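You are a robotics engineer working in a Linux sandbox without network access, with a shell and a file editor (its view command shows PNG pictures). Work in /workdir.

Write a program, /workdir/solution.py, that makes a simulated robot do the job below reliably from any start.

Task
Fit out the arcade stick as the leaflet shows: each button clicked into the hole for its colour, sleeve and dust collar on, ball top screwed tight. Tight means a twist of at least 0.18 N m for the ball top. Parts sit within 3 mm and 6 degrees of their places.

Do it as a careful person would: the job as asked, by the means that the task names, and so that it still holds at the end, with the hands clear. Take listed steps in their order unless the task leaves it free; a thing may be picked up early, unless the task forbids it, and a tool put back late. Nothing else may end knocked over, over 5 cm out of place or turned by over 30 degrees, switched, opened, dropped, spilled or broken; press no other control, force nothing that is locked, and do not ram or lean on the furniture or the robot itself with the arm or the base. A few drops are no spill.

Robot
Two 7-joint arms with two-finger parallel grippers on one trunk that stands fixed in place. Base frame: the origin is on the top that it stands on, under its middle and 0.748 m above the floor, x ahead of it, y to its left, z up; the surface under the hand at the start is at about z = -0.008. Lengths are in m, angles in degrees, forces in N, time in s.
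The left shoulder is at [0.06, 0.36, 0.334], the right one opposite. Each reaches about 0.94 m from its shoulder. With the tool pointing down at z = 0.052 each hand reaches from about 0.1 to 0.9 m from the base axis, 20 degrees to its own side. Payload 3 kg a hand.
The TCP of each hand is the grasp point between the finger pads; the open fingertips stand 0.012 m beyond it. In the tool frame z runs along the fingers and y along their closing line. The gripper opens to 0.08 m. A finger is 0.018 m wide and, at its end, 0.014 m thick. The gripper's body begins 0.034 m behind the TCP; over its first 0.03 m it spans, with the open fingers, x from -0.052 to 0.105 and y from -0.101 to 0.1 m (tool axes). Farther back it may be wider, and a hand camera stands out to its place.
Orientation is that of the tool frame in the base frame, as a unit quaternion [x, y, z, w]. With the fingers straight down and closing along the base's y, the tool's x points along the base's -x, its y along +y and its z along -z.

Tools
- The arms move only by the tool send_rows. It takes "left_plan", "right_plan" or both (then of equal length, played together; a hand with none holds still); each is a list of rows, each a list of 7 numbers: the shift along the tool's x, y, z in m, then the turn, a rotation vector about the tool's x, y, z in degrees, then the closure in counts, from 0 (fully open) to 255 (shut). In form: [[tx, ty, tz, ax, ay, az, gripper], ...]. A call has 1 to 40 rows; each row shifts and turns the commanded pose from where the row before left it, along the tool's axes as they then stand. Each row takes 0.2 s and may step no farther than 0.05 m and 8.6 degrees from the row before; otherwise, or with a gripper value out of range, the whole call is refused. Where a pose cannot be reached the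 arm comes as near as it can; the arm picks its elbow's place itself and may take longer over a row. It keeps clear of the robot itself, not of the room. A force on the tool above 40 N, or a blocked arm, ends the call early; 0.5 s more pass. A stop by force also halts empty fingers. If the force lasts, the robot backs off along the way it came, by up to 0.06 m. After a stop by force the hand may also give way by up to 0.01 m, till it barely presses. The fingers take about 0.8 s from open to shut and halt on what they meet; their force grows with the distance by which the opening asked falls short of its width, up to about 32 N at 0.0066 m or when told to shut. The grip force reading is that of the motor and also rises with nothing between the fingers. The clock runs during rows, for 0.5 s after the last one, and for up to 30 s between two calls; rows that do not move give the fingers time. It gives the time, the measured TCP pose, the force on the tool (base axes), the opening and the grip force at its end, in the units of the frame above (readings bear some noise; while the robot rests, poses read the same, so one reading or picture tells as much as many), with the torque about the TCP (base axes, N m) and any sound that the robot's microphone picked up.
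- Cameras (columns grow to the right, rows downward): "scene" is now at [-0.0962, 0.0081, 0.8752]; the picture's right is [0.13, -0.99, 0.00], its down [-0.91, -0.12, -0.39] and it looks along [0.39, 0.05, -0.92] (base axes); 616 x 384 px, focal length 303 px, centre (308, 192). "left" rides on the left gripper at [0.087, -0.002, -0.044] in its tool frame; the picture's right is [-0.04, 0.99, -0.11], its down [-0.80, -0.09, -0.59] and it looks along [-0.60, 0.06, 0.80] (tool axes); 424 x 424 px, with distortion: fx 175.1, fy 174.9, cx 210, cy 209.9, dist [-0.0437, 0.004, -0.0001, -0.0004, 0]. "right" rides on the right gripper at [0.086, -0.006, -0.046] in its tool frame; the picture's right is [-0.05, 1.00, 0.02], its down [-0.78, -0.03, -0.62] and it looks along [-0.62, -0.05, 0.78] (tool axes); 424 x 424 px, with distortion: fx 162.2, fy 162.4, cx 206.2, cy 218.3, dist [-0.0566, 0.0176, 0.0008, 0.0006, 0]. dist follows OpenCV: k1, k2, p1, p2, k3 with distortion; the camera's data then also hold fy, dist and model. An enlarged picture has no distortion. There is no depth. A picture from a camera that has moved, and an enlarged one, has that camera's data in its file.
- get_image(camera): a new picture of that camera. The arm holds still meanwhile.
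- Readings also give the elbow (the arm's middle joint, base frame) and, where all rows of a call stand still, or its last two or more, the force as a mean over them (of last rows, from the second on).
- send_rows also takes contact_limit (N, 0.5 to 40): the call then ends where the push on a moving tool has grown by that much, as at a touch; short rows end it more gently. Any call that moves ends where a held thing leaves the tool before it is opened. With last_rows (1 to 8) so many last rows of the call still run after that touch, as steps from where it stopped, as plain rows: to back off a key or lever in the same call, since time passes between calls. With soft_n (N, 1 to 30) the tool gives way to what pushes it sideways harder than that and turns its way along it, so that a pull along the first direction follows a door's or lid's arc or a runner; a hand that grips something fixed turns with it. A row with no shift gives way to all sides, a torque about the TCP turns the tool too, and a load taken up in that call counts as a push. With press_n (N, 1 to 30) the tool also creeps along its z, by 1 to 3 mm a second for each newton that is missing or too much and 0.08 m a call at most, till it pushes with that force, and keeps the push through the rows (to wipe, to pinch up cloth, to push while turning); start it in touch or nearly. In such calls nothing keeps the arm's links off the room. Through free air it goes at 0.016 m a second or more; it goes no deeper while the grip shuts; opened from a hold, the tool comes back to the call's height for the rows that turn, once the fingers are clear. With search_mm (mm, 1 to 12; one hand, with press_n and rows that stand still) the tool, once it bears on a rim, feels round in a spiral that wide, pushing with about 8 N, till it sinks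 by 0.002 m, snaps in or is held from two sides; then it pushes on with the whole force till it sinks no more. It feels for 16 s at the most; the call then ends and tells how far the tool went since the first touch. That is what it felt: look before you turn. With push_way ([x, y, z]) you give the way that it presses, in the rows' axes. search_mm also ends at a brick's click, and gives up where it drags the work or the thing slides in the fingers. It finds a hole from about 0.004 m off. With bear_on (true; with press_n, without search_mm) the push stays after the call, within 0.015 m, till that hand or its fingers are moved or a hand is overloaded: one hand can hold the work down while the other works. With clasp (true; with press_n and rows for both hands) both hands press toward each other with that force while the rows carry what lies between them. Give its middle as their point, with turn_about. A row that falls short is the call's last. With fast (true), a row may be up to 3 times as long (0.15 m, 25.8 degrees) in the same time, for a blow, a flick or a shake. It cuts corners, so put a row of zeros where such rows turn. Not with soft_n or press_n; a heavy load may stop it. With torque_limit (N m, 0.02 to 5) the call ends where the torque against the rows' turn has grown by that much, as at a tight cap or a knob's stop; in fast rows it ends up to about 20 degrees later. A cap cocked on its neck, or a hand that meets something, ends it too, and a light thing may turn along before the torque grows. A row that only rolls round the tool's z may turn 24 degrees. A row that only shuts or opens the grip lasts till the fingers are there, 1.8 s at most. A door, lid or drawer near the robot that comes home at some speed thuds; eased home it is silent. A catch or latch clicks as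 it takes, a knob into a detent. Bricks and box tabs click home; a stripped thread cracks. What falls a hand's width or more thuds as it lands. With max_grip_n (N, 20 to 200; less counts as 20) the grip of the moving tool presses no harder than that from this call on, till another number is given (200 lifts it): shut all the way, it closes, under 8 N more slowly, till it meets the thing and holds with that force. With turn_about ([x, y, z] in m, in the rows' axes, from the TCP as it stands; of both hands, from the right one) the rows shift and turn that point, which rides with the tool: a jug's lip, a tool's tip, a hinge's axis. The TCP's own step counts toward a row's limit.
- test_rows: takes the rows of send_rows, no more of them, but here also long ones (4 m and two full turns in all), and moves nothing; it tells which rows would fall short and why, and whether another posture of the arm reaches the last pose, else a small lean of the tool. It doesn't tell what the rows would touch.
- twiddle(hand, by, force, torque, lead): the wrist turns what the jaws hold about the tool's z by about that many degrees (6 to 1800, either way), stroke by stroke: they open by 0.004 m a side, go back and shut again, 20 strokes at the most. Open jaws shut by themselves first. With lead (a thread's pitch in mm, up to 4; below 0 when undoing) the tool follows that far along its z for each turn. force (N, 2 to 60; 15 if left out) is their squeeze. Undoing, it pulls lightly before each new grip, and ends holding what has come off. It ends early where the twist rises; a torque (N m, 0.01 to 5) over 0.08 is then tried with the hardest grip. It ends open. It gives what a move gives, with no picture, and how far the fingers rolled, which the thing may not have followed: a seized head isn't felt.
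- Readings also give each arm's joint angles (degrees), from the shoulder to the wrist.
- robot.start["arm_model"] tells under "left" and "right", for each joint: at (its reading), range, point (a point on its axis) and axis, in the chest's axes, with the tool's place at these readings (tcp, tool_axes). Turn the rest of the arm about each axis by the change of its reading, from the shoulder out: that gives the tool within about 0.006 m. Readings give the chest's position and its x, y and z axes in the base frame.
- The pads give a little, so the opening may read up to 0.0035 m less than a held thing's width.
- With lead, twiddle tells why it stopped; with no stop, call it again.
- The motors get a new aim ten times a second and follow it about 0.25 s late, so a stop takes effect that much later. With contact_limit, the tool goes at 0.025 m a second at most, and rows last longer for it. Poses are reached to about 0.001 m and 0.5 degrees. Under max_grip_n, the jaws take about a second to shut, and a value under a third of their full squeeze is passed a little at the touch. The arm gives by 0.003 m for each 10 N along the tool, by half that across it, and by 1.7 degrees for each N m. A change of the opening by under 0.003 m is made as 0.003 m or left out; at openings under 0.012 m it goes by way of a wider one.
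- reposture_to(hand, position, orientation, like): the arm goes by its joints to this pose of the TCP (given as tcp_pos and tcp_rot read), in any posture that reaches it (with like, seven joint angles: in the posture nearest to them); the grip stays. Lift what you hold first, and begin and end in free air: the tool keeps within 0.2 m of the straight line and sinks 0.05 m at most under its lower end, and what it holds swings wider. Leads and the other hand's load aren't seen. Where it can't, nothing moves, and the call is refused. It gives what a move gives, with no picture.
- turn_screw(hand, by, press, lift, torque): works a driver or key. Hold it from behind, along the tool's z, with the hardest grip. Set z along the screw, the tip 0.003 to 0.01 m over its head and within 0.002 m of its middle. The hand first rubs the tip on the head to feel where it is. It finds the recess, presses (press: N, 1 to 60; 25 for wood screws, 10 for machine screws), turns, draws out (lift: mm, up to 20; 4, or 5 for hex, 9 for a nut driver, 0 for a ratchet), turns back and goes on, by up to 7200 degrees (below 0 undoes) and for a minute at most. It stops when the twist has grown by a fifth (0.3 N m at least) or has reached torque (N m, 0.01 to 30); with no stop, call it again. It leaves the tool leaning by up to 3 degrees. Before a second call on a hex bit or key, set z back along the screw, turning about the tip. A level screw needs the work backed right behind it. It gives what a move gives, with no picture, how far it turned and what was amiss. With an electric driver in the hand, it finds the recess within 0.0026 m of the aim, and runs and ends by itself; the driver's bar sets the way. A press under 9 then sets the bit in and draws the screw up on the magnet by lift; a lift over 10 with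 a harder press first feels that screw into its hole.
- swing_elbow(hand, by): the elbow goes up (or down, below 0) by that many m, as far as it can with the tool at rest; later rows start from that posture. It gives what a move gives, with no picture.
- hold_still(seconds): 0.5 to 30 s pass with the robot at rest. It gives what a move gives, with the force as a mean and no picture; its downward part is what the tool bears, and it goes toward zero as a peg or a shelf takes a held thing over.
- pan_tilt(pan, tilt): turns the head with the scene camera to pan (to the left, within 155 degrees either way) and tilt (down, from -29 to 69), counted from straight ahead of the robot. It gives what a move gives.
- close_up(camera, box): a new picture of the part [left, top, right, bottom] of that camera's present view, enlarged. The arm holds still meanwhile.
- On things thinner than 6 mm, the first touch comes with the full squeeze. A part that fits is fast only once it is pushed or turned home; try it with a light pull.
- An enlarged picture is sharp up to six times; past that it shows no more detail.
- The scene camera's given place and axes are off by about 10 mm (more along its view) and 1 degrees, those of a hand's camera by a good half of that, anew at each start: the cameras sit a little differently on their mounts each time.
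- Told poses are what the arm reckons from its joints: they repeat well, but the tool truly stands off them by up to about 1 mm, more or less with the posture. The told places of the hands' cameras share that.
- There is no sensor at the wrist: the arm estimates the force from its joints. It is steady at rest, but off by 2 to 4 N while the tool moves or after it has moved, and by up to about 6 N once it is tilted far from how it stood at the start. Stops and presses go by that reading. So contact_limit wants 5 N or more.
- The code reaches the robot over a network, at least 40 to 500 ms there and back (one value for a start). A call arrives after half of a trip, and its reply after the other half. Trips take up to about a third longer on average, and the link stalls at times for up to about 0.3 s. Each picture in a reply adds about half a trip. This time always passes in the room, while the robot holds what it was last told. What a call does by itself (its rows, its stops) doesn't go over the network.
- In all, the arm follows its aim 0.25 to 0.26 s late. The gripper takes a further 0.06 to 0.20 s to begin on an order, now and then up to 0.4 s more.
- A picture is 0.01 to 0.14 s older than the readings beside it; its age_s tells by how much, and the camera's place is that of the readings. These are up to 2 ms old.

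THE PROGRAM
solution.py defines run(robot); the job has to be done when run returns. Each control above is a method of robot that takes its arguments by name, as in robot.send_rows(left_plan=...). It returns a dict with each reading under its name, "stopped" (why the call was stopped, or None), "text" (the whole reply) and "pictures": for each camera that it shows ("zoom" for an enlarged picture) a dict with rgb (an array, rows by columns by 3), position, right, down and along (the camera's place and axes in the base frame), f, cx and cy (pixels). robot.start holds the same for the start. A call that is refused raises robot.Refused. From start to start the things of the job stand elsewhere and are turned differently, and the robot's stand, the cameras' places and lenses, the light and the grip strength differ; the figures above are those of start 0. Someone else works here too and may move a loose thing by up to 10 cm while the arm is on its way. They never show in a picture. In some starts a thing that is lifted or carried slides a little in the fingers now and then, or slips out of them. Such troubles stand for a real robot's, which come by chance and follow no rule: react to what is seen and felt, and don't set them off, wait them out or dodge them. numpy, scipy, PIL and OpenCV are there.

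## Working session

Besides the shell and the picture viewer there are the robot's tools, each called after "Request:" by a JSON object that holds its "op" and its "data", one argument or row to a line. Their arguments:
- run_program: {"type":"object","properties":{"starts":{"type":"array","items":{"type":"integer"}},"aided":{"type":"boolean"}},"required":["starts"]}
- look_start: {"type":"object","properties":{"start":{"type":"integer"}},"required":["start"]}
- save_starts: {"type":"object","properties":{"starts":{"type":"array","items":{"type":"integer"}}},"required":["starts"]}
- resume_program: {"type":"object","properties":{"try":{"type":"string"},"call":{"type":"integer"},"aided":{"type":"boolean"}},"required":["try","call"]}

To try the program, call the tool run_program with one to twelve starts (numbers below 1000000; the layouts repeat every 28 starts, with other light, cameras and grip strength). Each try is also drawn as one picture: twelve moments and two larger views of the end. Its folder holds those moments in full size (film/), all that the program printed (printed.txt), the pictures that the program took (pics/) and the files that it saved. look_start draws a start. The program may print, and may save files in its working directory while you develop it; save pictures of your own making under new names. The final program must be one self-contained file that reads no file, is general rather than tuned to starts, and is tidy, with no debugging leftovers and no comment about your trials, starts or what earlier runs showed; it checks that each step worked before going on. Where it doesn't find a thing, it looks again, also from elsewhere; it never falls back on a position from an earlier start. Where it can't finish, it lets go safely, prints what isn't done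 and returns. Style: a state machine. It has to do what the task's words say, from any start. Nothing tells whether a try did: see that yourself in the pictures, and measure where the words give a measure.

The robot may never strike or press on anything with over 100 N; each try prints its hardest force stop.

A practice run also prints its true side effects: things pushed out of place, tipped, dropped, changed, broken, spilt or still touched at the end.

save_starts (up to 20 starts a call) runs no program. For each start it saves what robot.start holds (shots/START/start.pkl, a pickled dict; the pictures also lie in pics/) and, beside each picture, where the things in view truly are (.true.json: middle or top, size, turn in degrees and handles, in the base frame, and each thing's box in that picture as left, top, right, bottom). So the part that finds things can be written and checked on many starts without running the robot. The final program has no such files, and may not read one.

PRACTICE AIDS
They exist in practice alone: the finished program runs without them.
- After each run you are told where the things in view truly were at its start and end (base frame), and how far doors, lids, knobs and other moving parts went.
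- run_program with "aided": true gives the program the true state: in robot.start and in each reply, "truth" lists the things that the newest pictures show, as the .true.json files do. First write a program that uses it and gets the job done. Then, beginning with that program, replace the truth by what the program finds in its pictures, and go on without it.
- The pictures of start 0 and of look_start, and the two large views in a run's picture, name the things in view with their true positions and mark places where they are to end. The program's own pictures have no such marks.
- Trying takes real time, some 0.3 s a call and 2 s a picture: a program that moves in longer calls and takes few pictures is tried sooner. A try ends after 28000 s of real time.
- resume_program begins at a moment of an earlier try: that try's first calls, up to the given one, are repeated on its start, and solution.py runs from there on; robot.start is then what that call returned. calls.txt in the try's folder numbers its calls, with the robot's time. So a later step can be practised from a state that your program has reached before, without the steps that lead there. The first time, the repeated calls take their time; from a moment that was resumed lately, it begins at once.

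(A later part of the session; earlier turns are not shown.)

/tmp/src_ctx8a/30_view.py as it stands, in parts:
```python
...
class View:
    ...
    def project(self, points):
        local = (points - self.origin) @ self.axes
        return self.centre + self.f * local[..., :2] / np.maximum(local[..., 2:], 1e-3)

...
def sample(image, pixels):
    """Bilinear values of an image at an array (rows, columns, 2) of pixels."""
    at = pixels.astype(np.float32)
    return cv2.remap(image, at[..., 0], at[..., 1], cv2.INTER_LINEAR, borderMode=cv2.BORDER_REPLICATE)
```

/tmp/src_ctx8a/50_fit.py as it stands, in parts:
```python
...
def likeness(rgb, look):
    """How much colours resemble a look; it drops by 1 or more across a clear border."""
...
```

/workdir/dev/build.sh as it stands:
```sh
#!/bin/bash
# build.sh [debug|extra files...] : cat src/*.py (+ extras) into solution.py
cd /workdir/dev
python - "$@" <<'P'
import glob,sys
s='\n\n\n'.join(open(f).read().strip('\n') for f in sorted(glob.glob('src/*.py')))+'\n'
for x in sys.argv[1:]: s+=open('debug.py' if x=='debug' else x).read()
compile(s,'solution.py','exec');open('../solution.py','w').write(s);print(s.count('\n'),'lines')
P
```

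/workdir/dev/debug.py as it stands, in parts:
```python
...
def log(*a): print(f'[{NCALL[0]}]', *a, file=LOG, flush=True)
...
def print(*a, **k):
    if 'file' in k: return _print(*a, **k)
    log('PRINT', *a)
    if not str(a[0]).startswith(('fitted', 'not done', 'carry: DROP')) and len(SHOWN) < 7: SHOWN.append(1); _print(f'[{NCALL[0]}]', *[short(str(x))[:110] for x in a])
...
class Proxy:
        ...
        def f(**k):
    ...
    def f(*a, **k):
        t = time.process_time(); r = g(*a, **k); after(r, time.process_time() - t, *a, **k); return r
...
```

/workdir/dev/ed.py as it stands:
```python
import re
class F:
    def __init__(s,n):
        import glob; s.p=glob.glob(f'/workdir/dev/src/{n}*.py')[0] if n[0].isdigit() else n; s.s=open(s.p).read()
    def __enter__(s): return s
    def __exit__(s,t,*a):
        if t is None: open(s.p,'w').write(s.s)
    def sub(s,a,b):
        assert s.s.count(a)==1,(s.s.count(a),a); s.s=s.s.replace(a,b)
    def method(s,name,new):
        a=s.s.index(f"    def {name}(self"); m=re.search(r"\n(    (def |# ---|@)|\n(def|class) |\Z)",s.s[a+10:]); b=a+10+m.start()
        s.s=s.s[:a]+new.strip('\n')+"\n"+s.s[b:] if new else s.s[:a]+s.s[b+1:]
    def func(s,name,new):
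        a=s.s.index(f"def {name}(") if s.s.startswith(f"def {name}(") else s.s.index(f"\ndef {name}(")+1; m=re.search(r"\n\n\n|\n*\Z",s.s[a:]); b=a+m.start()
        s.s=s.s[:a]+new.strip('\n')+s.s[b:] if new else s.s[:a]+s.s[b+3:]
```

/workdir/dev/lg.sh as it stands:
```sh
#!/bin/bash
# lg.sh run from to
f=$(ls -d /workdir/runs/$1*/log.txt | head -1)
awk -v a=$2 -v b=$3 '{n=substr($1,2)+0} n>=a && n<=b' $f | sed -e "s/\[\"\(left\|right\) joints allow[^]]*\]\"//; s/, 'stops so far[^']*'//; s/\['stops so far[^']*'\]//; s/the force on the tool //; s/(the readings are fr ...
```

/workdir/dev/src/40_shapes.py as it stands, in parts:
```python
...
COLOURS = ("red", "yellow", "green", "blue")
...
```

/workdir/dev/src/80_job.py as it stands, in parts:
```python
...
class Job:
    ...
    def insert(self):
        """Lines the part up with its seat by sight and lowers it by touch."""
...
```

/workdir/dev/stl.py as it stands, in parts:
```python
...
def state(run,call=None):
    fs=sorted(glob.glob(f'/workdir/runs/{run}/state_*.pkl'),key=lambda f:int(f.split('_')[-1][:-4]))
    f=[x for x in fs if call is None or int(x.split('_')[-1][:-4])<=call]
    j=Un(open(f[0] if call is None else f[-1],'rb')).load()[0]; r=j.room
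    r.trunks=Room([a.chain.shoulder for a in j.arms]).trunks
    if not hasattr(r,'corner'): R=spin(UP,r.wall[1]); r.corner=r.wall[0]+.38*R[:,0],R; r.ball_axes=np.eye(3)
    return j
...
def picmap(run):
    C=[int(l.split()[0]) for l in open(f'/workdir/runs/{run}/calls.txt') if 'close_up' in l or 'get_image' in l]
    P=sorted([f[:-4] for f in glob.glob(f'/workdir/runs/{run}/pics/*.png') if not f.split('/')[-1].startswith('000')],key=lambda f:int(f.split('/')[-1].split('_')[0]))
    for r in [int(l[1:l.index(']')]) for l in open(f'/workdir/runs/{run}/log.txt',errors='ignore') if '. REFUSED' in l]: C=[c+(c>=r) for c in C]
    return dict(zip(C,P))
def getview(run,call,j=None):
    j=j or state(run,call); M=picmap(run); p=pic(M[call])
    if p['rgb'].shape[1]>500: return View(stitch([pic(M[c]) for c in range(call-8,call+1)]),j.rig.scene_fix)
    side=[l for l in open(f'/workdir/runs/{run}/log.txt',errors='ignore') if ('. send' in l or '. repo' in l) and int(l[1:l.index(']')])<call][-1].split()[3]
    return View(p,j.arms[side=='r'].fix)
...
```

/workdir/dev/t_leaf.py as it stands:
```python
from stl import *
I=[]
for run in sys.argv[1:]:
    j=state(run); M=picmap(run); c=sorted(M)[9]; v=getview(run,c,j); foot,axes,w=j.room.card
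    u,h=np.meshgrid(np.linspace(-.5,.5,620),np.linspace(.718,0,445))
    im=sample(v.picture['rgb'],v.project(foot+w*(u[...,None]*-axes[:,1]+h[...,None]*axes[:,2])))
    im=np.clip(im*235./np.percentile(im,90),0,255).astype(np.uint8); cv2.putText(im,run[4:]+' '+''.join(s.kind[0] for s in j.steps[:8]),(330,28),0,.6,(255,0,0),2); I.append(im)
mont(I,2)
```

View /workdir/dev/t.png

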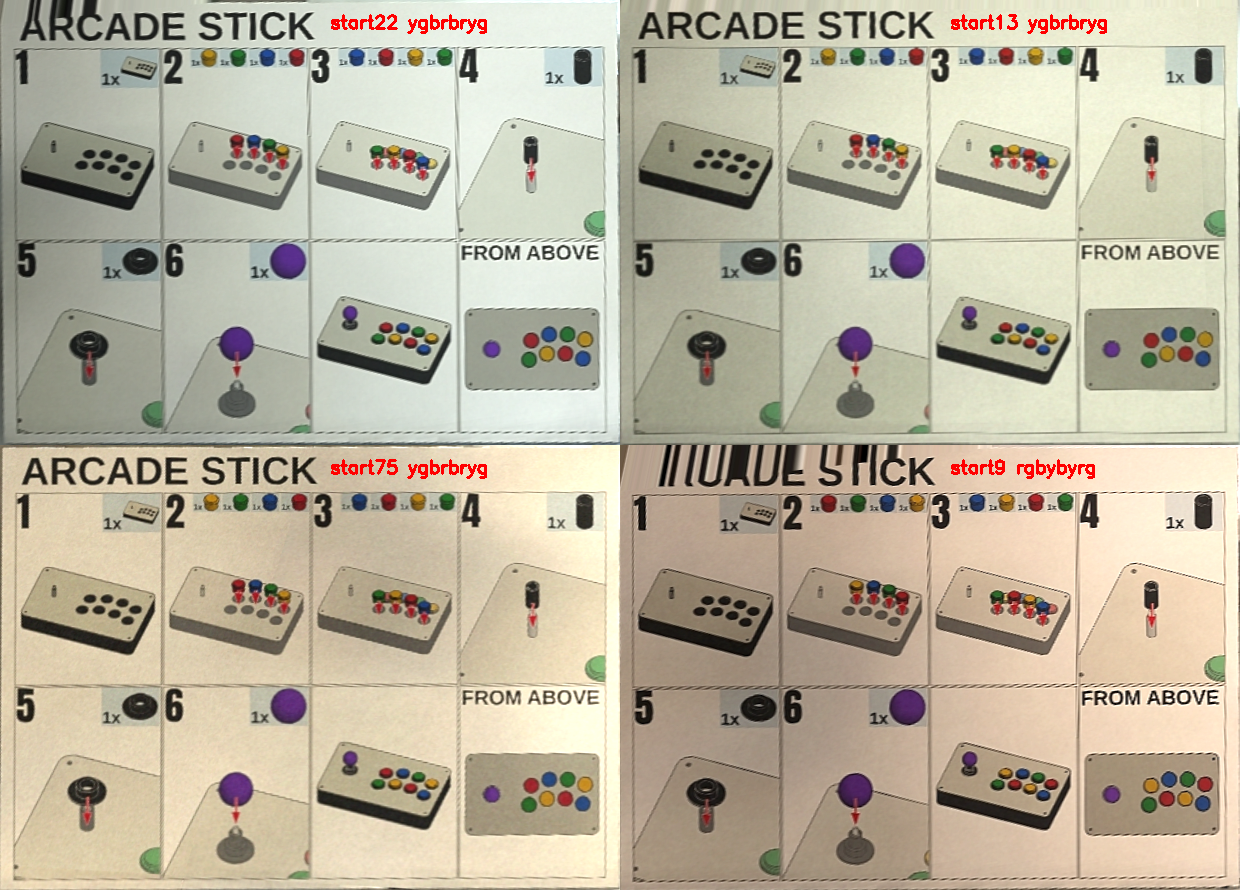

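```bash
cd /workdir/dev; ls ../runs/045_start22 | grep -v "^state_" | tr '\n' ' '; ls ../runs/045_start22/film | tr '\n' ' '; cat > t_leaf2.py <<'E'
from stl import *
out=Counter()
for d in sorted(glob.glob('/workdir/runs/0*')):
    run=d[14:]
    if run[:3] not in ('034','035','039','043','045'): continue
    try: j=state(run); M=picmap(run); c=sorted(M)[9]; v=getview(run,c,j); foot,axes,w=j.room.card
    except Exception as e: print(run,'skip'); continue
    u,h=np.meshgrid(np.linspace(-.5,.5,620),np.linspace(.718,0,445))
    im=sample(v.smooth,v.project(foot+w*(u[...,None]*-axes[:,1]+h[...,None]*axes[:,2])))
    col=lambda x,y:max(COLOURS,key=lambda c:likeness(im[y-2:y+3,x-2:x+3].mean((0,1)),c))[0]
    lst=''.join(col(x,57) for x in (209,238,268,297,356,386,416,445)); got=''.join(s.kind[0] for s in j.steps[:8])
    dark=lambda x,y:int((im[y-18:y+18,x-18:x+18].max(-1)<.45*np.percentile(im,70)).sum()/150)
    out[lst,lst==got,dark(583,67)<dark(140,262),bool(likeness(im[260,288],'purple')>1)]+=1
for k in out.items(): print(k)
E
python t_leaf2.py
```

```text
calls.txt film film.png log.txt pics printed.txt rec.pkl solution.py 00_0s.png 01_38s.png 02_71s.png 03_109s.png 04_155s.png 05_217s.png 06_336s.png 07_465s.png 08_609s.png 09_690s.png 10_809s.png 11_928s.png (('grybybgr', True, True, True), 2)
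(('rgbybyrg', True, True, True), 4)
(('brgygybr', True, True, True), 1)
(('ygbrbryg', True, True, True), 13)
(('bgyryrbg', True, True, True), 3)
(('byrgrgby', True, True, True), 3)
(('rygbgbry', True, True, True), 5)
(('rgyryrbg', False, True, True), 1)
```

```bash
cd /workdir/dev; sed -i 's/^    out\[lst/    if lst!=got: print(run,got)\n    out[lst/' t_leaf2.py; r=$(python t_leaf2.py | head -1); echo $r; python t_leaf.py ${r% *}; python -c "
import cv2; im=cv2.imread('t.png'); cv2.imwrite('t.png',im[:,:620])"
```

```text
043_start7 bgyryrbg
```

View /workdir/dev/t.png

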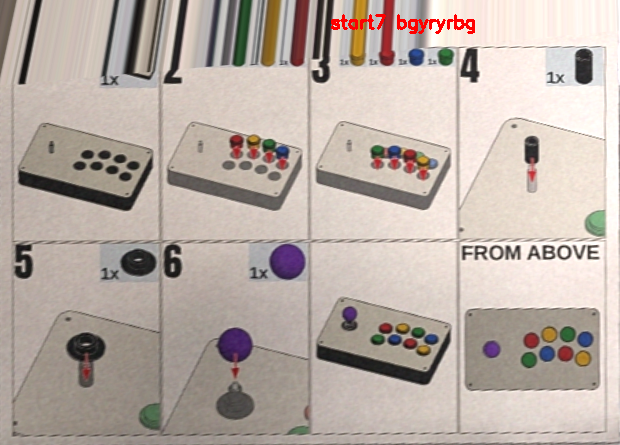

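```bash
cd /workdir/dev; cat > chk.py <<'E'
import glob,re,os,sys,collections
for d in sorted(glob.glob('/workdir/runs/'+sys.argv[1])):
    if not os.path.exists(d+'/log.txt'): continue
    L=[l for l in open(d+'/log.txt',errors='ignore') if l.startswith('[')]; M=lambda l:float(l.split(' Mz ')[1].split()[0])
    tw=['%.2f'%(M(L[i+1])-M(L[i+2])) for i,l in enumerate(L) if '-> tighten' in l]
    H=collections.Counter(x for l in L for x in re.findall(r"heard: ([^']*)",l)); c=lambda s:sum(s in l for l in L)
    print(d[14:],'twist',*tw,dict(H),'search_mm',c('search_mm'),'refused',c('REFUSED'),'set_down',c('-> set_down'),'recover',c('-> recover')+c('-> search'),'screw',c('-> screw'))
E
python chk.py '04[35]*'; cat > /tmp/e.py <<'E'
import sys; sys.path.insert(0,'/workdir/dev')
from ed import F
with F('80') as f:
    f.sub('''            except Setback as setback:
                print(f"{state.__name__}''','''            except (Setback, ValueError) as setback:
                print(f"{state.__name__}''')
E
python /tmp/e.py; ./build.sh debug
```

```text
043_start16 twist {'snap': 8} search_mm 0 refused 0 set_down 0 recover 3 screw 1
043_start18 twist {'snap': 8} search_mm 0 refused 0 set_down 0 recover 2 screw 1
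043_start3 twist {'snap': 8} search_mm 0 refused 0 set_down 0 recover 0 screw 1
043_start5 twist {'snap': 8} search_mm 0 refused 0 set_down 0 recover 0 screw 1
043_start6 twist {'snap': 8} search_mm 2 refused 0 set_down 0 recover 0 screw 1
043_start7 twist {'snap': 8} search_mm 2 refused 0 set_down 0 recover 2 screw 1
045_start11 twist {'snap': 8} search_mm 1 refused 0 set_down 0 recover 0 screw 1
045_start12 twist {'snap': 8} search_mm 0 refused 0 set_down 0 recover 1 screw 1
045_start13 twist {'snap': 8} search_mm 0 refused 0 set_down 0 recover 1 screw 1
045_start22 twist {'snap': 8} search_mm 1 refused 0 set_down 0 recover 1 screw 1
045_start8 twist {'snap': 8} search_mm 0 refused 0 set_down 0 recover 2 screw 1
045_start9 twist {'snap': 8} search_mm 0 refused 0 set_down 1 recover 0 screw 1
2249 lines
```

Request:
{"op": "run_program", "data": {
  "starts": [1027,5600,31221,77030,120012,250022,333326,404055,555565,612352,700021,812023],
  "aided": true
}}

```text
start 1027: the program ran to its end; ended at 1118 s after 590 calls; force stops 0; side effects: none; picture: runs/046_start1027/film.png
truly, at the start (base frame, m): arcade stick case middle [0.292, 0.152, 0.04], turned -94.0 degrees; dust collar middle [0.468, 0.145, 0.005], turned 118.0 degrees; red arcade button middle [0.137, 0.089, 0.013], turned -131.0 degrees; blue arcade button middle [0.214, 0.338, 0.013], turned -158.0 degrees; green arcade button middle [0.14, -0.19, 0.013], turned -35.0 degrees; yellow arcade button middle [0.134, 0.163, 0.013], turned -167.0 degrees; green arcade button middle [0.256, 0.418, 0.013], turned 157.0 degrees; yellow arcade button middle [0.439, -0.056, 0.013], turned 24.0 degrees; red arcade button middle [0.083, 0.222, 0.013], turned 132.0 degrees; blue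 arcade button middle [0.216, -0.101, 0.013], turned 152.0 degrees; ball top middle [0.298, -0.095, 0.015], turned -73.0 degrees; arcade stick leaflet middle [0.577, 0.406, 0.13], turned -85.0 degrees
truly, at the end (base frame, m): arcade stick case middle [0.348, 0.22, 0.04], turned -91.0 degrees; shaft sleeve middle [0.35, 0.305, 0.06], turned -40.0 degrees; dust collar middle [0.35, 0.305, 0.053], turned 118.0 degrees; red arcade button middle [0.366, 0.221, 0.043], turned -101.0 degrees; blue arcade button middle [0.325, 0.114, 0.043], turned -180.0 degrees; green arcade button middle [0.377, 0.145, 0.043], turned 1.0 degrees; yellow arcade button middle [0.337, 0.189, 0.043], turned -79.0 degrees; green arcade button middle [0.326, 0.227, 0.043], turned 148.0 degrees; yellow arcade button middle [0.365, 0.108, 0.043], turned 26.0 degrees; red arcade button middle [0.336, 0.15, 0.043], turned 72.0 degrees; blue arcade button middle [0.378, 0.183, 0.043], turned 102.0 degrees; ball top middle [0.35, 0.305, 0.088], turned -72.0 degrees; second window handle middle [0.79, -0.011, 0.536], turned to 0.0 degrees (shut 0.0, open 90.0)
truly, parts that move: second window handle turns from 0 (shut) to 90 (open) degrees: 0 at the start, 0 to 0 on the way, 0 at the end
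[61] calibrate: the views of the case don't agree
[65] make_way: reposture_to was refused: it found no way there; nothing moved
[68] make_way: reposture_to was refused: it found no way there; nothing moved
left [] real 913 s cpu 72

start 5600: the program ran to its end; ended at 1547 s after 930 calls; force stops 0; side effects: none; picture: runs/046_start5600/film.png
truly, at the start (base frame, m): arcade stick case middle [0.261, 0.182, 0.036], turned -96.0 degrees; dust collar middle [0.323, -0.047, -0.002], turned -154.0 degrees; blue arcade button middle [0.196, -0.118, 0.006], turned -100.0 degrees; yellow arcade button middle [0.245, -0.143, 0.006], turned -38.0 degrees; red arcade button middle [0.336, 0.422, 0.006], turned -64.0 degrees; green arcade button middle [0.066, 0.173, 0.006], turned -55.0 degrees; red arcade button middle [0.528, -0.144, 0.006], turned -119.0 degrees; green arcade button middle [0.406, 0.325, 0.006], turned 104.0 degrees; blue arcade button middle [0.216, -0.052, 0.006], turned -68.0 degrees; yellow arcade button middle [0.401, 0.072, 0.006], turned 177.0 degrees; ball top middle [0.43, -0.033, 0.009], turned 144.0 degrees; arcade stick leaflet middle [0.563, 0.325, 0.124], turned -87.0 degrees; dust filter middle [0.403, -0.217, -0.004], turned -90.0 degrees
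truly, at the end (base frame, m): arcade stick case middle [0.261, 0.182, 0.036], turned -96.0 degrees; shaft sleeve middle [0.27, 0.274, 0.058], turned -167.0 degrees; dust collar middle [0.271, 0.275, 0.05], turned -148.0 degrees; blue arcade button middle [0.243, 0.109, 0.039], turned -39.0 degrees; yellow arcade button middle [0.228, 0.07, 0.039], turned -19.0 degrees; red arcade button middle [0.238, 0.192, 0.039], turned -30.0 degrees; green arcade button middle [0.248, 0.15, 0.039], turned 14.0 degrees; red arcade button middle [0.287, 0.099, 0.039], turned -61.0 degrees; green arcade button middle [0.271, 0.061, 0.039], turned 103.0 degrees; blue arcade button middle [0.281, 0.183, 0.039], turned -68.0 degrees; yellow arcade button middle [0.291, 0.141, 0.039], turned 127.0 degrees; ball top middle [0.27, 0.274, 0.088], turned 166.0 degrees; second window handle middle [0.777, -0.018, 0.529], turned to 0.0 degrees (shut 0.0, open 90.0)
truly, parts that move: second window sash turns from 0 (shut) to 80 (open) degrees: 0 at the start, 0 to 0 on the way, 0 at the end; second window handle turns from 0 (shut) to 90 (open) degrees: 0 at the start, 0 to 0 on the way, 0 at the end
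left [] real 1312 s cpu 152

start 31221: the program ran to its end; ended at 868 s after 565 calls; force stops 0; side effects: none; picture: runs/046_start31221/film.png
truly, at the start (base frame, m): arcade stick case middle [0.329, 0.148, 0.04], turned 105.0 degrees; dust collar middle [0.518, -0.045, 0.005], turned 42.0 degrees; red arcade button middle [0.53, -0.149, 0.013], turned 164.0 degrees; yellow arcade button middle [0.219, -0.232, 0.013], turned 80.0 degrees; green arcade button middle [0.262, 0.384, 0.013], turned -141.0 degrees; blue arcade button middle [0.141, 0.038, 0.013], turned 165.0 degrees; green arcade button middle [0.36, -0.127, 0.013], turned -108.0 degrees; blue arcade button middle [0.16, 0.213, 0.013], turned 125.0 degrees; red arcade button middle [0.432, -0.081, 0.013], turned -17.0 degrees; yellow arcade button middle [0.068, -0.156, 0.013], turned -2.0 degrees; ball top middle [0.365, 0.367, 0.015], turned -26.0 degrees; arcade stick leaflet middle [0.598, 0.236, 0.128], turned -87.0 degrees; dust filter middle [0.433, -0.262, 0.004], turned -107.0 degrees; white fan middle [0.46, -0.358, 0.007], turned -75.0 degrees; speed knob middle [0.52, -0.45, 0.009], turned 73.0 degrees; thumb nut middle [0.464, -0.422, 0.006], turned 71.0 degrees
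truly, at the end (base frame, m): arcade stick case middle [0.329, 0.147, 0.04], turned 105.0 degrees; shaft sleeve middle [0.35, 0.067, 0.059], turned 119.0 degrees; dust collar middle [0.349, 0.066, 0.052], turned 47.0 degrees; red arcade button middle [0.312, 0.141, 0.042], turned 116.0 degrees; yellow arcade button middle [0.291, 0.173, 0.042], turned 91.0 degrees; green arcade button middle [0.351, 0.146, 0.042], turned -140.0 degrees; blue arcade button middle [0.282, 0.246, 0.042], turned 163.0 degrees; green arcade button middle [0.281, 0.209, 0.042], turned -76.0 degrees; blue arcade button middle [0.33, 0.178, 0.042], turned 48.0 degrees; red arcade button middle [0.321, 0.215, 0.042], turned 63.0 degrees; yellow arcade button middle [0.322, 0.252, 0.042], turned -41.0 degrees; ball top middle [0.35, 0.067, 0.086], turned -99.0 degrees; second window handle middle [0.8, -0.043, 0.537], turned to 0.0 degrees (shut 0.0, open 90.0)
truly, parts that move: second window sash turns from 0 (shut) to 80 (open) degrees: 0 at the start, 0 to 0 on the way, 0 at the end; second window handle turns from 0 (shut) to 90 (open) degrees: 0 at the start, 0 to 0 on the way, 0 at the end
[254] insert: the yellow button has slid in the fingers
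[344] insert: the blue button has slid in the fingers
left [] real 809 s cpu 57

start 77030: the program ran to its end; ended at 1225 s after 664 calls; force stops 0; side effects: none; picture: runs/046_start77030/film.png
truly, at the start (base frame, m): arcade stick case middle [0.26, 0.082, 0.035], turned 177.0 degrees; dust collar middle [0.386, -0.13, -0.001], turned 33.0 degrees; red arcade button middle [0.503, -0.131, 0.007], turned -146.0 degrees; blue arcade button middle [0.133, -0.162, 0.007], turned -117.0 degrees; green arcade button middle [0.078, -0.209, 0.007], turned -130.0 degrees; yellow arcade button middle [0.235, 0.264, 0.007], turned -14.0 degrees; green arcade button middle [0.325, -0.064, 0.007], turned -40.0 degrees; yellow arcade button middle [0.154, 0.223, 0.007], turned 166.0 degrees; red arcade button middle [0.334, -0.172, 0.007], turned -94.0 degrees; blue arcade button middle [0.32, -0.218, 0.007], turned -144.0 degrees; ball top middle [0.432, 0.319, 0.01], turned 98.0 degrees; arcade stick leaflet middle [0.576, 0.177, 0.118], turned -93.0 degrees; dust filter middle [0.364, -0.348, -0.003], turned -98.0 degrees
truly, at the end (base frame, m): arcade stick case middle [0.26, 0.082, 0.035], turned 177.0 degrees; shaft sleeve middle [0.348, 0.077, 0.056], turned -35.0 degrees; dust collar middle [0.348, 0.077, 0.049], turned 38.0 degrees; red arcade button middle [0.26, 0.063, 0.038], turned -85.0 degrees; blue arcade button middle [0.151, 0.109, 0.038], turned -97.0 degrees; green arcade button middle [0.268, 0.104, 0.038], turned -180.0 degrees; yellow arcade button middle [0.143, 0.068, 0.038], turned -23.0 degrees; green arcade button middle [0.181, 0.054, 0.038], turned 23.0 degrees; yellow arcade button middle [0.228,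 0.094, 0.038], turned 40.0 degrees; red arcade button middle [0.188, 0.096, 0.038], turned -4.0 degrees; blue arcade button middle [0.221, 0.052, 0.038], turned 143.0 degrees; ball top middle [0.348, 0.076, 0.085], turned -124.0 degrees; second window handle middle [0.745, -0.163, 0.53], turned to 0.0 degrees (shut 0.0, open 90.0); second window sash middle [0.818, -0.267, 0.743], turned to 0.0 degrees (shut 0.0, open 80.0)
truly, parts that move: second window sash turns from 0 (shut) to 80 (open) degrees: 0 at the start, 0 to 0 on the way, 0 at the end; second window handle turns from 0 (shut) to 90 (open) degrees: 0 at the start, 0 to 0 on the way, 0 at the end
[69] grasp: the fingers didn't get the yellow button
[402] insert: the green button has slid in the fingers
[516] catch_thread: the thread hasn't caught
left [] real 1071 s cpu 80

start 120012: the program ran to its end; ended at 868 s after 604 calls; force stops 0; side effects: none; picture: runs/046_start120012/film.png
truly, at the start (base frame, m): arcade stick case middle [0.324, 0.223, 0.035], turned -94.0 degrees; dust collar middle [0.489, 0.26, -0.004], turned -114.0 degrees; red arcade button middle [0.261, 0.003, 0.005], turned 1.0 degrees; blue arcade button middle [0.344, 0.465, 0.005], turned -126.0 degrees; green arcade button middle [0.16, -0.023, 0.005], turned 21.0 degrees; yellow arcade button middle [0.409, 0.44, 0.005], turned -25.0 degrees; green arcade button middle [0.486, 0.04, 0.005], turned -55.0 degrees; yellow arcade button middle [0.082, 0.079, 0.005], turned -79.0 degrees; red arcade button middle [0.476, 0.185, 0.005], turned 180.0 degrees; blue arcade button middle [0.171, 0.262, 0.005], turned -21.0 degrees; ball top middle [0.451, 0.112, 0.008], turned -20.0 degrees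; arcade stick leaflet middle [0.641, 0.372, 0.114], turned -92.0 degrees; dust filter middle [0.403, -0.12, -0.005], turned -56.0 degrees; white fan middle [0.449, -0.197, -0.003], turned -36.0 degrees
truly, at the end (base frame, m): arcade stick case middle [0.324, 0.223, 0.035], turned -94.0 degrees; shaft sleeve middle [0.331, 0.316, 0.057], turned -156.0 degrees; dust collar middle [0.331, 0.316, 0.049], turned -114.0 degrees; red arcade button middle [0.344, 0.224, 0.038], turned 11.0 degrees; blue arcade button middle [0.355, 0.182, 0.038], turned -145.0 degrees; green arcade button middle [0.301, 0.232, 0.038], turned -43.0 degrees; yellow arcade button middle [0.311, 0.19, 0.038], turned -30.0 degrees; green arcade button middle [0.352, 0.14, 0.038], turned -126.0 degrees; yellow arcade button middle [0.337, 0.101, 0.038], turned -79.0 degrees; red arcade button middle [0.308, 0.148, 0.038], turned -165.0 degrees; blue arcade button middle [0.294, 0.109, 0.038], turned 46.0 degrees; ball top middle [0.331, 0.316, 0.087], turned -152.0 degrees; second window handle middle [0.802, 0.063, 0.527], turned to 0.0 degrees (shut 0.0, open 90.0)
truly, parts that move: second window sash turns from 0 (shut) to 80 (open) degrees: 0 at the start, 0 to 0 on the way, 0 at the end; second window handle turns from 0 (shut) to 90 (open) degrees: 0 at the start, 0 to 0 on the way, 0 at the end
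[198] grasp: the fingers didn't get the red button
[263] insert: the blue button has slid in the fingers
left [] real 829 s cpu 84

start 250022: the program ran to its end; ended at 603 s after 424 calls; force stops 0; side effects: none; picture: runs/046_start250022/film.png
truly, at the start (base frame, m): arcade stick case middle [0.261, 0.071, 0.042], turned -90.0 degrees; dust collar middle [0.311, -0.235, 0.003], turned 133.0 degrees; yellow arcade button middle [0.392, 0.217, 0.011], turned 84.0 degrees; blue arcade button middle [0.175, 0.308, 0.011], turned -42.0 degrees; green arcade button middle [0.119, 0.176, 0.011], turned -144.0 degrees; red arcade button middle [0.383, -0.235, 0.011], turned 81.0 degrees; green arcade button middle [0.079, 0.067, 0.011], turned -92.0 degrees; red arcade button middle [-0.017, -0.132, 0.011], turned -46.0 degrees; yellow arcade button middle [0.124, 0.015, 0.011], turned -103.0 degrees; blue arcade button middle [0.214, 0.264, 0.011], turned -134.0 degrees; ball top middle [0.12, -0.149, 0.014], turned -91.0 degrees; arcade stick leaflet middle [0.541, 0.302, 0.126], turned -88.0 degrees; white fan middle [0.453, -0.378, 0.004], turned -100.0 degrees; dust filter middle [0.392, -0.299, 0.001], turned -94.0 degrees; thumb nut middle [0.45, -0.434, 0.003], turned 133.0 degrees; speed knob middle [0.465, -0.495, 0.005], turned 117.0 degrees
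truly, at the end (base frame, m): arcade stick case middle [0.261, 0.071, 0.042], turned -90.0 degrees; shaft sleeve middle [0.153, -0.193, 0.011], turned 68.0 degrees; dust collar middle [0.311, -0.235, 0.003], turned 133.0 degrees; yellow arcade button middle [0.281, 0.073, 0.045], turned 170.0 degrees; blue arcade button middle [0.147, 0.324, 0.011], turned -88.0 degrees; green arcade button middle [0.295, -0.01, 0.045], turned -65.0 degrees; red arcade button middle [0.284, -0.051, 0.045], turned 82.0 degrees; green arcade button middle [0.079, 0.067, 0.011], turned -92.0 degrees; red arcade button middle [-0.017, -0.132, 0.011], turned -46.0 degrees; yellow arcade button middle [0.124, 0.015, 0.011], turned -103.0 degrees; blue arcade button middle [0.295, 0.032, 0.045], turned -148.0 degrees; ball top middle [0.12, -0.149, 0.014], turned -91.0 degrees
truly, parts that move: second window sash turns from 0 (shut) to 80 (open) degrees: 0 at the start, 0 to 0 on the way, 0 at the end
[247] grasp: the fingers didn't get the blue button
[281] grasp: the fingers didn't get the blue button
left Step(kind='blue button', hole=7) real 779 s cpu 253

start 333326: the program ran to its end; ended at 992 s after 616 calls; force stops 0; side effects: none; picture: runs/046_start333326/film.png
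truly, at the start (base frame, m): arcade stick case middle [0.324, 0.034, 0.043], turned -95.0 degrees; dust collar middle [0.502, 0.102, 0.006], turned -115.0 degrees; green arcade button middle [0.252, 0.286, 0.014], turned -172.0 degrees; red arcade button middle [0.381, -0.246, 0.014], turned -116.0 degrees; yellow arcade button middle [0.487, -0.013, 0.014], turned 104.0 degrees; blue arcade button middle [0.173, -0.114, 0.014], turned -77.0 degrees; yellow arcade button middle [0.209, 0.177, 0.014], turned -25.0 degrees; blue arcade button middle [0.265, -0.188, 0.014], turned 84.0 degrees; green arcade button middle [0.396, 0.278, 0.014], turned 42.0 degrees; red arcade button middle [0.501, -0.083, 0.014], turned 169.0 degrees; ball top middle [0.409, -0.191, 0.017], turned 26.0 degrees; arcade stick leaflet middle [0.659, 0.169, 0.127], turned -97.0 degrees
truly, at the end (base frame, m): arcade stick case middle [0.375, 0.078, 0.043], turned -93.0 degrees; shaft sleeve middle [0.38, 0.168, 0.064], turned -81.0 degrees; dust collar middle [0.38, 0.167, 0.056], turned -110.0 degrees; green arcade button middle [0.361, 0.006, 0.046], turned -127.0 degrees; red arcade button middle [0.347, -0.032, 0.046], turned 179.0 degrees; yellow arcade button middle [0.352, 0.087, 0.046], turned 62.0 degrees; blue arcade button middle [0.363, 0.046, 0.046], turned -127.0 degrees; yellow arcade button middle [0.403, -0.002, 0.046], turned 21.0 degrees; blue arcade button middle [0.389, -0.04, 0.046], turned 89.0 degrees; green arcade button middle [0.394, 0.079, 0.046], turned 37.0 degrees; red arcade button middle [0.405, 0.039, 0.046], turned 103.0 degrees; ball top middle [0.38, 0.168, 0.094], turned 164.0 degrees; second window handle middle [0.791, -0.187, 0.537], turned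 to 0.0 degrees (shut 0.0, open 90.0)
truly, parts that move: second window handle turns from 0 (shut) to 90 (open) degrees: 0 at the start, 0 to 0 on the way, 0 at the end
[57] calibrate: the views of the case don't agree
left [] real 871 s cpu 66

start 404055: the program ran to its end; ended at 1000 s after 605 calls; force stops 0; side effects: none; picture: runs/046_start404055/film.png
truly, at the start (base frame, m): arcade stick case middle [0.319, 0.048, 0.033], turned -91.0 degrees; shaft sleeve middle [0.397, -0.178, 0.004], turned 61.0 degrees; dust collar middle [0.592, -0.215, -0.003], turned 122.0 degrees; yellow arcade button middle [0.254, -0.171, 0.005], turned -147.0 degrees; blue arcade button middle [0.175, 0.196, 0.005], turned 93.0 degrees; green arcade button middle [0.163, 0.094, 0.005], turned 17.0 degrees; red arcade button middle [0.313, -0.215, 0.005], turned -94.0 degrees; green arcade button middle [0.442, -0.078, 0.005], turned -25.0 degrees; red arcade button middle [0.445, 0.084, 0.005], turned -136.0 degrees; yellow arcade button middle [0.17, -0.066, 0.005], turned 40.0 degrees; blue arcade button middle [0.365, 0.266, 0.005], turned -73.0 degrees; ball top middle [0.221, -0.231, 0.008], turned -73.0 degrees; arcade stick leaflet middle [0.631, 0.174, 0.122], turned -85.0 degrees; dust filter middle [0.402, -0.334, -0.004], turned -105.0 degrees; dust filter middle [0.31, -0.313, -0.004], turned -71.0 degrees; white fan middle [0.402, -0.431, -0.001], turned -94.0 degrees
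truly, at the end (base frame, m): arcade stick case middle [0.318, -0.006, 0.033], turned -91.0 degrees; shaft sleeve middle [0.319, 0.079, 0.053], turned 65.0 degrees; dust collar middle [0.319, 0.08, 0.046], turned 126.0 degrees; yellow arcade button middle [0.306, -0.076, 0.036], turned -117.0 degrees; blue arcade button middle [0.295, -0.113, 0.036], turned 12.0 degrees; green arcade button middle [0.295, 0.001, 0.036], turned -9.0 degrees; red arcade button middle [0.336, -0.119, 0.036], turned -89.0 degrees; green arcade button middle [0.347, -0.082, 0.036], turned 35.0 degrees; red arcade button middle [0.307, -0.037, 0.036], turned -97.0 degrees; yellow arcade button middle [0.336, -0.005, 0.036], turned 138.0 degrees; blue arcade button middle [0.348, -0.043, 0.036], turned -43.0 degrees; ball top middle [0.319, 0.08, 0.082], turned 14.0 degrees; second window handle middle [0.802, -0.175, 0.528], turned to 0.0 degrees (shut 0.0, open 90.0)
truly, parts that move: second window handle turns from 0 (shut) to 90 (open) degrees: 0 at the start, 0 to 0 on the way, 0 at the end
[63] calibrate: the views of the case don't agree
left [] real 904 s cpu 64

start 555565: the program ran to its end; ended at 848 s after 511 calls; force stops 0; side effects: none; picture: runs/046_start555565/film.png
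truly, at the start (base frame, m): arcade stick case middle [0.284, 0.143, 0.032], turned -95.0 degrees; dust collar middle [0.298, -0.103, -0.003], turned 140.0 degrees; blue arcade button middle [0.327, 0.344, 0.004], turned -31.0 degrees; green arcade button middle [0.406, 0.288, 0.004], turned -98.0 degrees; yellow arcade button middle [0.465, -0.126, 0.004], turned -164.0 degrees; red arcade button middle [0.465, 0.002, 0.004], turned -69.0 degrees; yellow arcade button middle [0.167, 0.165, 0.004], turned -24.0 degrees; red arcade button middle [0.079, 0.201, 0.004], turned -60.0 degrees; blue arcade button middle [0.295, -0.227, 0.004], turned 123.0 degrees; green arcade button middle [0.368, -0.114, 0.004], turned 172.0 degrees; ball top middle [0.422, 0.19, 0.007], turned -156.0 degrees; arcade stick leaflet middle [0.618, 0.215, 0.117], turned -90.0 degrees; dust filter middle [0.421, -0.273, -0.005], turned -102.0 degrees
truly, at the end (base frame, m): arcade stick case middle [0.284, 0.143, 0.032], turned -95.0 degrees; shaft sleeve middle [0.291, 0.227, 0.052], turned 66.0 degrees; dust collar middle [0.291, 0.227, 0.045], turned 141.0 degrees; blue arcade button middle [0.302, 0.143, 0.034], turned -37.0 degrees; green arcade button middle [0.312, 0.105, 0.034], turned -91.0 degrees; yellow arcade button middle [0.308, 0.066, 0.034], turned 156.0 degrees; red arcade button middle [0.295, 0.031, 0.034], turned -59.0 degrees; yellow arcade button middle [0.262, 0.151, 0.034], turned -61.0 degrees; red arcade button middle [0.272, 0.113, 0.034], turned 39.0 degrees; blue arcade button middle [0.268, 0.074, 0.034], turned 44.0 degrees; green arcade button middle [0.255, 0.039, 0.034], turned -170.0 degrees; ball top middle [0.291, 0.227, 0.08], turned 103.0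 degrees
truly, parts that move: second window sash turns from 0 (shut) to 80 (open) degrees: 0 at the start, 0 to 0 on the way, 0 at the end
left [] real 776 s cpu 59

start 612352: the program ran to its end; ended at 909 s after 551 calls; force stops 0; side effects: none; picture: runs/046_start612352/film.png
truly, at the start (base frame, m): arcade stick case middle [0.307, 0.068, 0.038], turned -87.0 degrees; dust collar middle [0.487, 0.052, 0.003], turned -132.0 degrees; red arcade button middle [0.485, 0.301, 0.011], turned -140.0 degrees; yellow arcade button middle [0.44, -0.153, 0.011], turned -176.0 degrees; green arcade button middle [0.425, 0.198, 0.011], turned 163.0 degrees; blue arcade button middle [0.474, -0.023, 0.011], turned 73.0 degrees; green arcade button middle [0.395, -0.131, 0.011], turned -3.0 degrees; blue arcade button middle [0.236, 0.252, 0.011], turned 102.0 degrees; red arcade button middle [0.078, -0.139, 0.011], turned -170.0 degrees; yellow arcade button middle [0.125, 0.14, 0.011], turned 140.0 degrees; ball top middle [0.149, -0.044, 0.013], turned -125.0 degrees; arcade stick leaflet middle [0.638, 0.17, 0.124], turned -87.0 degrees; dust filter middle [0.438, -0.247, 0.001], turned -108.0 degrees; speed knob middle [0.478, -0.399, 0.006], turned 126.0 degrees; white fan middle [0.428, -0.349, 0.005], turned -77.0 degrees; cooling stand leaflet middle [0.643, -0.562, 0.124], turned -93.0 degrees
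truly, at the end (base frame, m): arcade stick case middle [0.306, 0.068, 0.038], turned -87.0 degrees; shaft sleeve middle [0.302, 0.153, 0.058], turned 84.0 degrees; dust collar middle [0.302, 0.152, 0.051], turned -131.0 degrees; red arcade button middle [0.324, 0.071, 0.041], turned -47.0 degrees; yellow arcade button middle [0.339, 0.034, 0.041], turned -148.0 degrees; green arcade button middle [0.341, -0.005, 0.041], turned 61.0 degrees; blue arcade button middle [0.332, -0.042, 0.041], turned 72.0 degrees; green arcade button middle [0.284, 0.073, 0.041], turned 0.0 degrees; blue arcade button middle [0.298, 0.036, 0.041], turned 62.0 degrees; red arcade button middle [0.3, -0.002, 0.041], turned -39.0 degrees; yellow arcade button middle [0.292, -0.039, 0.041], turned 161.0 degrees; ball top middle [0.302, 0.152, 0.086], turned 161.0 degrees
truly, parts that move: second window sash turns from 0 (shut) to 80 (open) degrees: 0 at the start, 0 to 0 on the way, 0 at the end
[151] grasp: the fingers didn't get the yellow button
left [] real 848 s cpu 77

start 700021: the program ran to its end; ended at 950 s after 540 calls; force stops 0; side effects: none; picture: runs/046_start700021/film.png
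truly, at the start (base frame, m): arcade stick case middle [0.375, 0.083, 0.033], turned -171.0 degrees; dust collar middle [0.083, -0.084, -0.003], turned -57.0 degrees; blue arcade button middle [0.201, 0.277, 0.005], turned 99.0 degrees; green arcade button middle [0.584, -0.194, 0.005], turned -152.0 degrees; yellow arcade button middle [0.356, -0.187, 0.005], turned -172.0 degrees; red arcade button middle [0.244, 0.187, 0.005], turned 68.0 degrees; yellow arcade button middle [0.382, -0.08, 0.005], turned -45.0 degrees; red arcade button middle [0.157, -0.238, 0.005], turned -110.0 degrees; blue arcade button middle [0.363, 0.25, 0.005], turned 176.0 degrees; green arcade button middle [0.475, -0.058, 0.005], turned -27.0 degrees; ball top middle [0.132, 0.203, 0.008], turned 54.0 degrees; arcade stick leaflet middle [0.634, 0.156, 0.12], turned -89.0 degrees; dust filter middle [0.433, -0.257, -0.004], turned -44.0 degrees; dust filter middle [0.351, -0.256, -0.004], turned -100.0 degrees
truly, at the end (base frame, m): arcade stick case middle [0.376, 0.083, 0.033], turned -171.0 degrees; shaft sleeve middle [0.461, 0.096, 0.054], turned 119.0 degrees; dust collar middle [0.46, 0.095, 0.046], turned -63.0 degrees; blue arcade button middle [0.304, 0.082, 0.036], turned 88.0 degrees; green arcade button middle [0.266, 0.087, 0.036], turned -178.0 degrees; yellow arcade button middle [0.379, 0.106, 0.036], turned 157.0 degrees; red arcade button middle [0.267, 0.045, 0.036], turned 68.0 degrees; yellow arcade button middle [0.306, 0.04, 0.036], turned 34.0 degrees; red arcade button middle [0.343, 0.088, 0.036], turned 151.0 degrees; blue arcade button middle [0.381, 0.065, 0.036], turned 141.0 degrees; green arcade button middle [0.345, 0.046, 0.036], turned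 -83.0 degrees; ball top middle [0.461, 0.096, 0.082], turned 140.0 degrees; second window handle middle [0.819, -0.062, 0.529], turned to 0.0 degrees (shut 0.0, open 90.0)
truly, parts that move: second window handle turns from 0 (shut) to 90 (open) degrees: 0 at the start, 0 to 0 on the way, 0 at the end
[67] grasp: the fingers didn't get the red button
left [] real 860 s cpu 83

start 812023: the program ran to its end; ended at 1035 s after 675 calls; force stops 2, the hardest at 49 N; side effects: none; picture: runs/046_start812023/film.png
truly, at the start (base frame, m): arcade stick case middle [0.231, 0.572, 0.038], turned 1.0 degrees; dust collar middle [0.489, 0.419, 0.0], turned -33.0 degrees; green arcade button middle [0.115, 0.115, 0.008], turned -94.0 degrees; red arcade button middle [0.485, 0.247, 0.008], turned 2.0 degrees; yellow arcade button middle [0.339, 0.233, 0.008], turned 173.0 degrees; blue arcade button middle [0.456, 0.059, 0.008], turned -104.0 degrees; yellow arcade button middle [0.354, 0.032, 0.008], turned 2.0 degrees; blue arcade button middle [0.417, 0.357, 0.008], turned 36.0 degrees; green arcade button middle [0.492, 0.578, 0.008], turned -54.0 degrees; red arcade button middle [0.246, 0.262, 0.008], turned -172.0 degrees; ball top middle [0.432, 0.298, 0.011], turned -108.0 degrees; dust filter middle [0.406, -0.067, -0.002], turned -112.0 degrees; dust filter middle [0.324, -0.047, -0.002], turned -119.0 degrees; arcade stick leaflet middle [0.663, 0.399, 0.124], turned -95.0 degrees; white fan middle [0.415, -0.166, 0.001], turned -48.0 degrees; white fan middle [0.329, -0.14, 0.001], turned -105.0 degrees
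truly, at the end (base frame, m): arcade stick case middle [0.229, 0.572, 0.038], turned 0.0 degrees; dust collar middle [0.137, 0.572, 0.052], turned -59.0 degrees; green arcade button middle [0.305, 0.562, 0.041], turned -78.0 degrees; red arcade button middle [0.268, 0.606, 0.041], turned 6.0 degrees; yellow arcade button middle [0.222, 0.548, 0.041], turned -138.0 degrees; blue arcade button middle [0.349, 0.595, 0.041], turned -104.0 degrees; yellow arcade button middle [0.309, 0.606, 0.041], turned -77.0 degrees; blue arcade button middle [0.263, 0.562, 0.041], turned 78.0 degrees; green arcade button middle [0.227, 0.592, 0.041], turned -11.0 degrees; red arcade button middle [0.344, 0.551, 0.041], turned -132.0 degrees; ball top middle [0.137, 0.571, 0.09], turned -79.0 degrees
truly, parts that move: second window handle turns from 0 (shut) to 90 (open) degrees: 0 at the start, 0 to 0 on the way, 0 at the end
[449] carry: stopped : the held thing left the tool
[526] screw: stopped : passed its limit at 43 N 
[545] screw: stopped : passed its limit at 49 N 
left [] real 1039 s cpu 134
```

```bash
cd /workdir/dev && ls && wc -l src/*.py && cat sm.sh lq.sh && ls /workdir | head -50
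```

```text
ba.py
ba3.pkl
build.sh
cache
chk.py
debug.py
ed.py
exp
lay.py
lay2.py
lg.sh
lib.py
lq.sh
m0.png
meas.py
mont.py
resume.sh
sim.py
sm.sh
src
stl.py
survey.py
t.png
t1.py
t2.png
t2.py
t3.py
t_ball.py
t_card.py
t_col.py
t_find.py
t_kin.py
t_leaf.py
t_leaf2.py
t_mc.py
t_probe.py
t_ref.py
t_seat.py
t_snap.py
t_tight.py
t_tilt.py
t_top.py
t_vis.py
t_x.py
tile.py
z0.png
    15 src/00_head.py
    46 src/10_maths.py
   115 src/20_kinematics.py
    58 src/30_view.py
   130 src/40_shapes.py
   119 src/50_fit.py
   252 src/55_find.py
    25 src/58_calibrate.py
   119 src/60_room.py
   253 src/65_arm.py
   163 src/70_plan.py
   166 src/75_grips.py
   671 src/80_job.py
  2132 total
#!/bin/bash
# sm.sh run [from to]: short story of a run (only the step's own kind)
python3 - "$@" <<'P'
import sys,glob,re
f=glob.glob(f'/workdir/runs/{sys.argv[1]}/log.txt')[0]; a,b=map(int,(sys.argv[2:4] or (0,9999)))
L=[l for l in open(f,errors='ignore') if l.startswith('[')]; last=None
kinds=[re.search(r"kind='([^']*)'",l) for l in L]; nxt=None; K=[]
for l,k in zip(L[::-1],kinds[::-1]):
    m=k or re.search(r'fitted: (.*)',l); nxt=m[1].strip() if m else nxt; K.append(nxt)
for l,k in zip(L,K[::-1]):
    n=int(l[1:l.index(']')])
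    if not a<=n<=b: continue
    if 'PRINT' in l or 'TRUTH' in l or 'stance' in l or (k and 'found '+k in l) or '-> set_down' in l or 'REFUSED' in l:
        l=re.sub(r' +',' ',l.strip()); l=re.sub(r"Step\(kind='|', hole=|\(right hand\)|\(left hand\)| button|; the commanded.*|STATE |PRINT |stopped in |reposture_to.*|the force on the tool |\(the read.*","",l); l=re.sub(r'(\d\d)\.\d?(?!\d)',r'\1',l)
        if 'REFUSED' in l and last=='R': continue
        last='R' if 'REFUSED' in l else ''; print(l[:130])
P
#!/bin/bash
# lq.sh run from to [width]: quiet log
./lg.sh $1 $2 $3 400 | grep -v "best_of\|found \|fit \(follow_case\|look_at\)" | sed "s/{'contact_limit': \([0-9]*\)}/cl\1/; s/changed by as much as was asked/touch/; s/ t [0-9.]* / /; s/F \[[^]]*\] Mz [-0-9.]* //; s/Step(kind=//; s/STATE //" | cut -c1-${4:-150}
dev
pics
runs
shots
solution.py
start0
```

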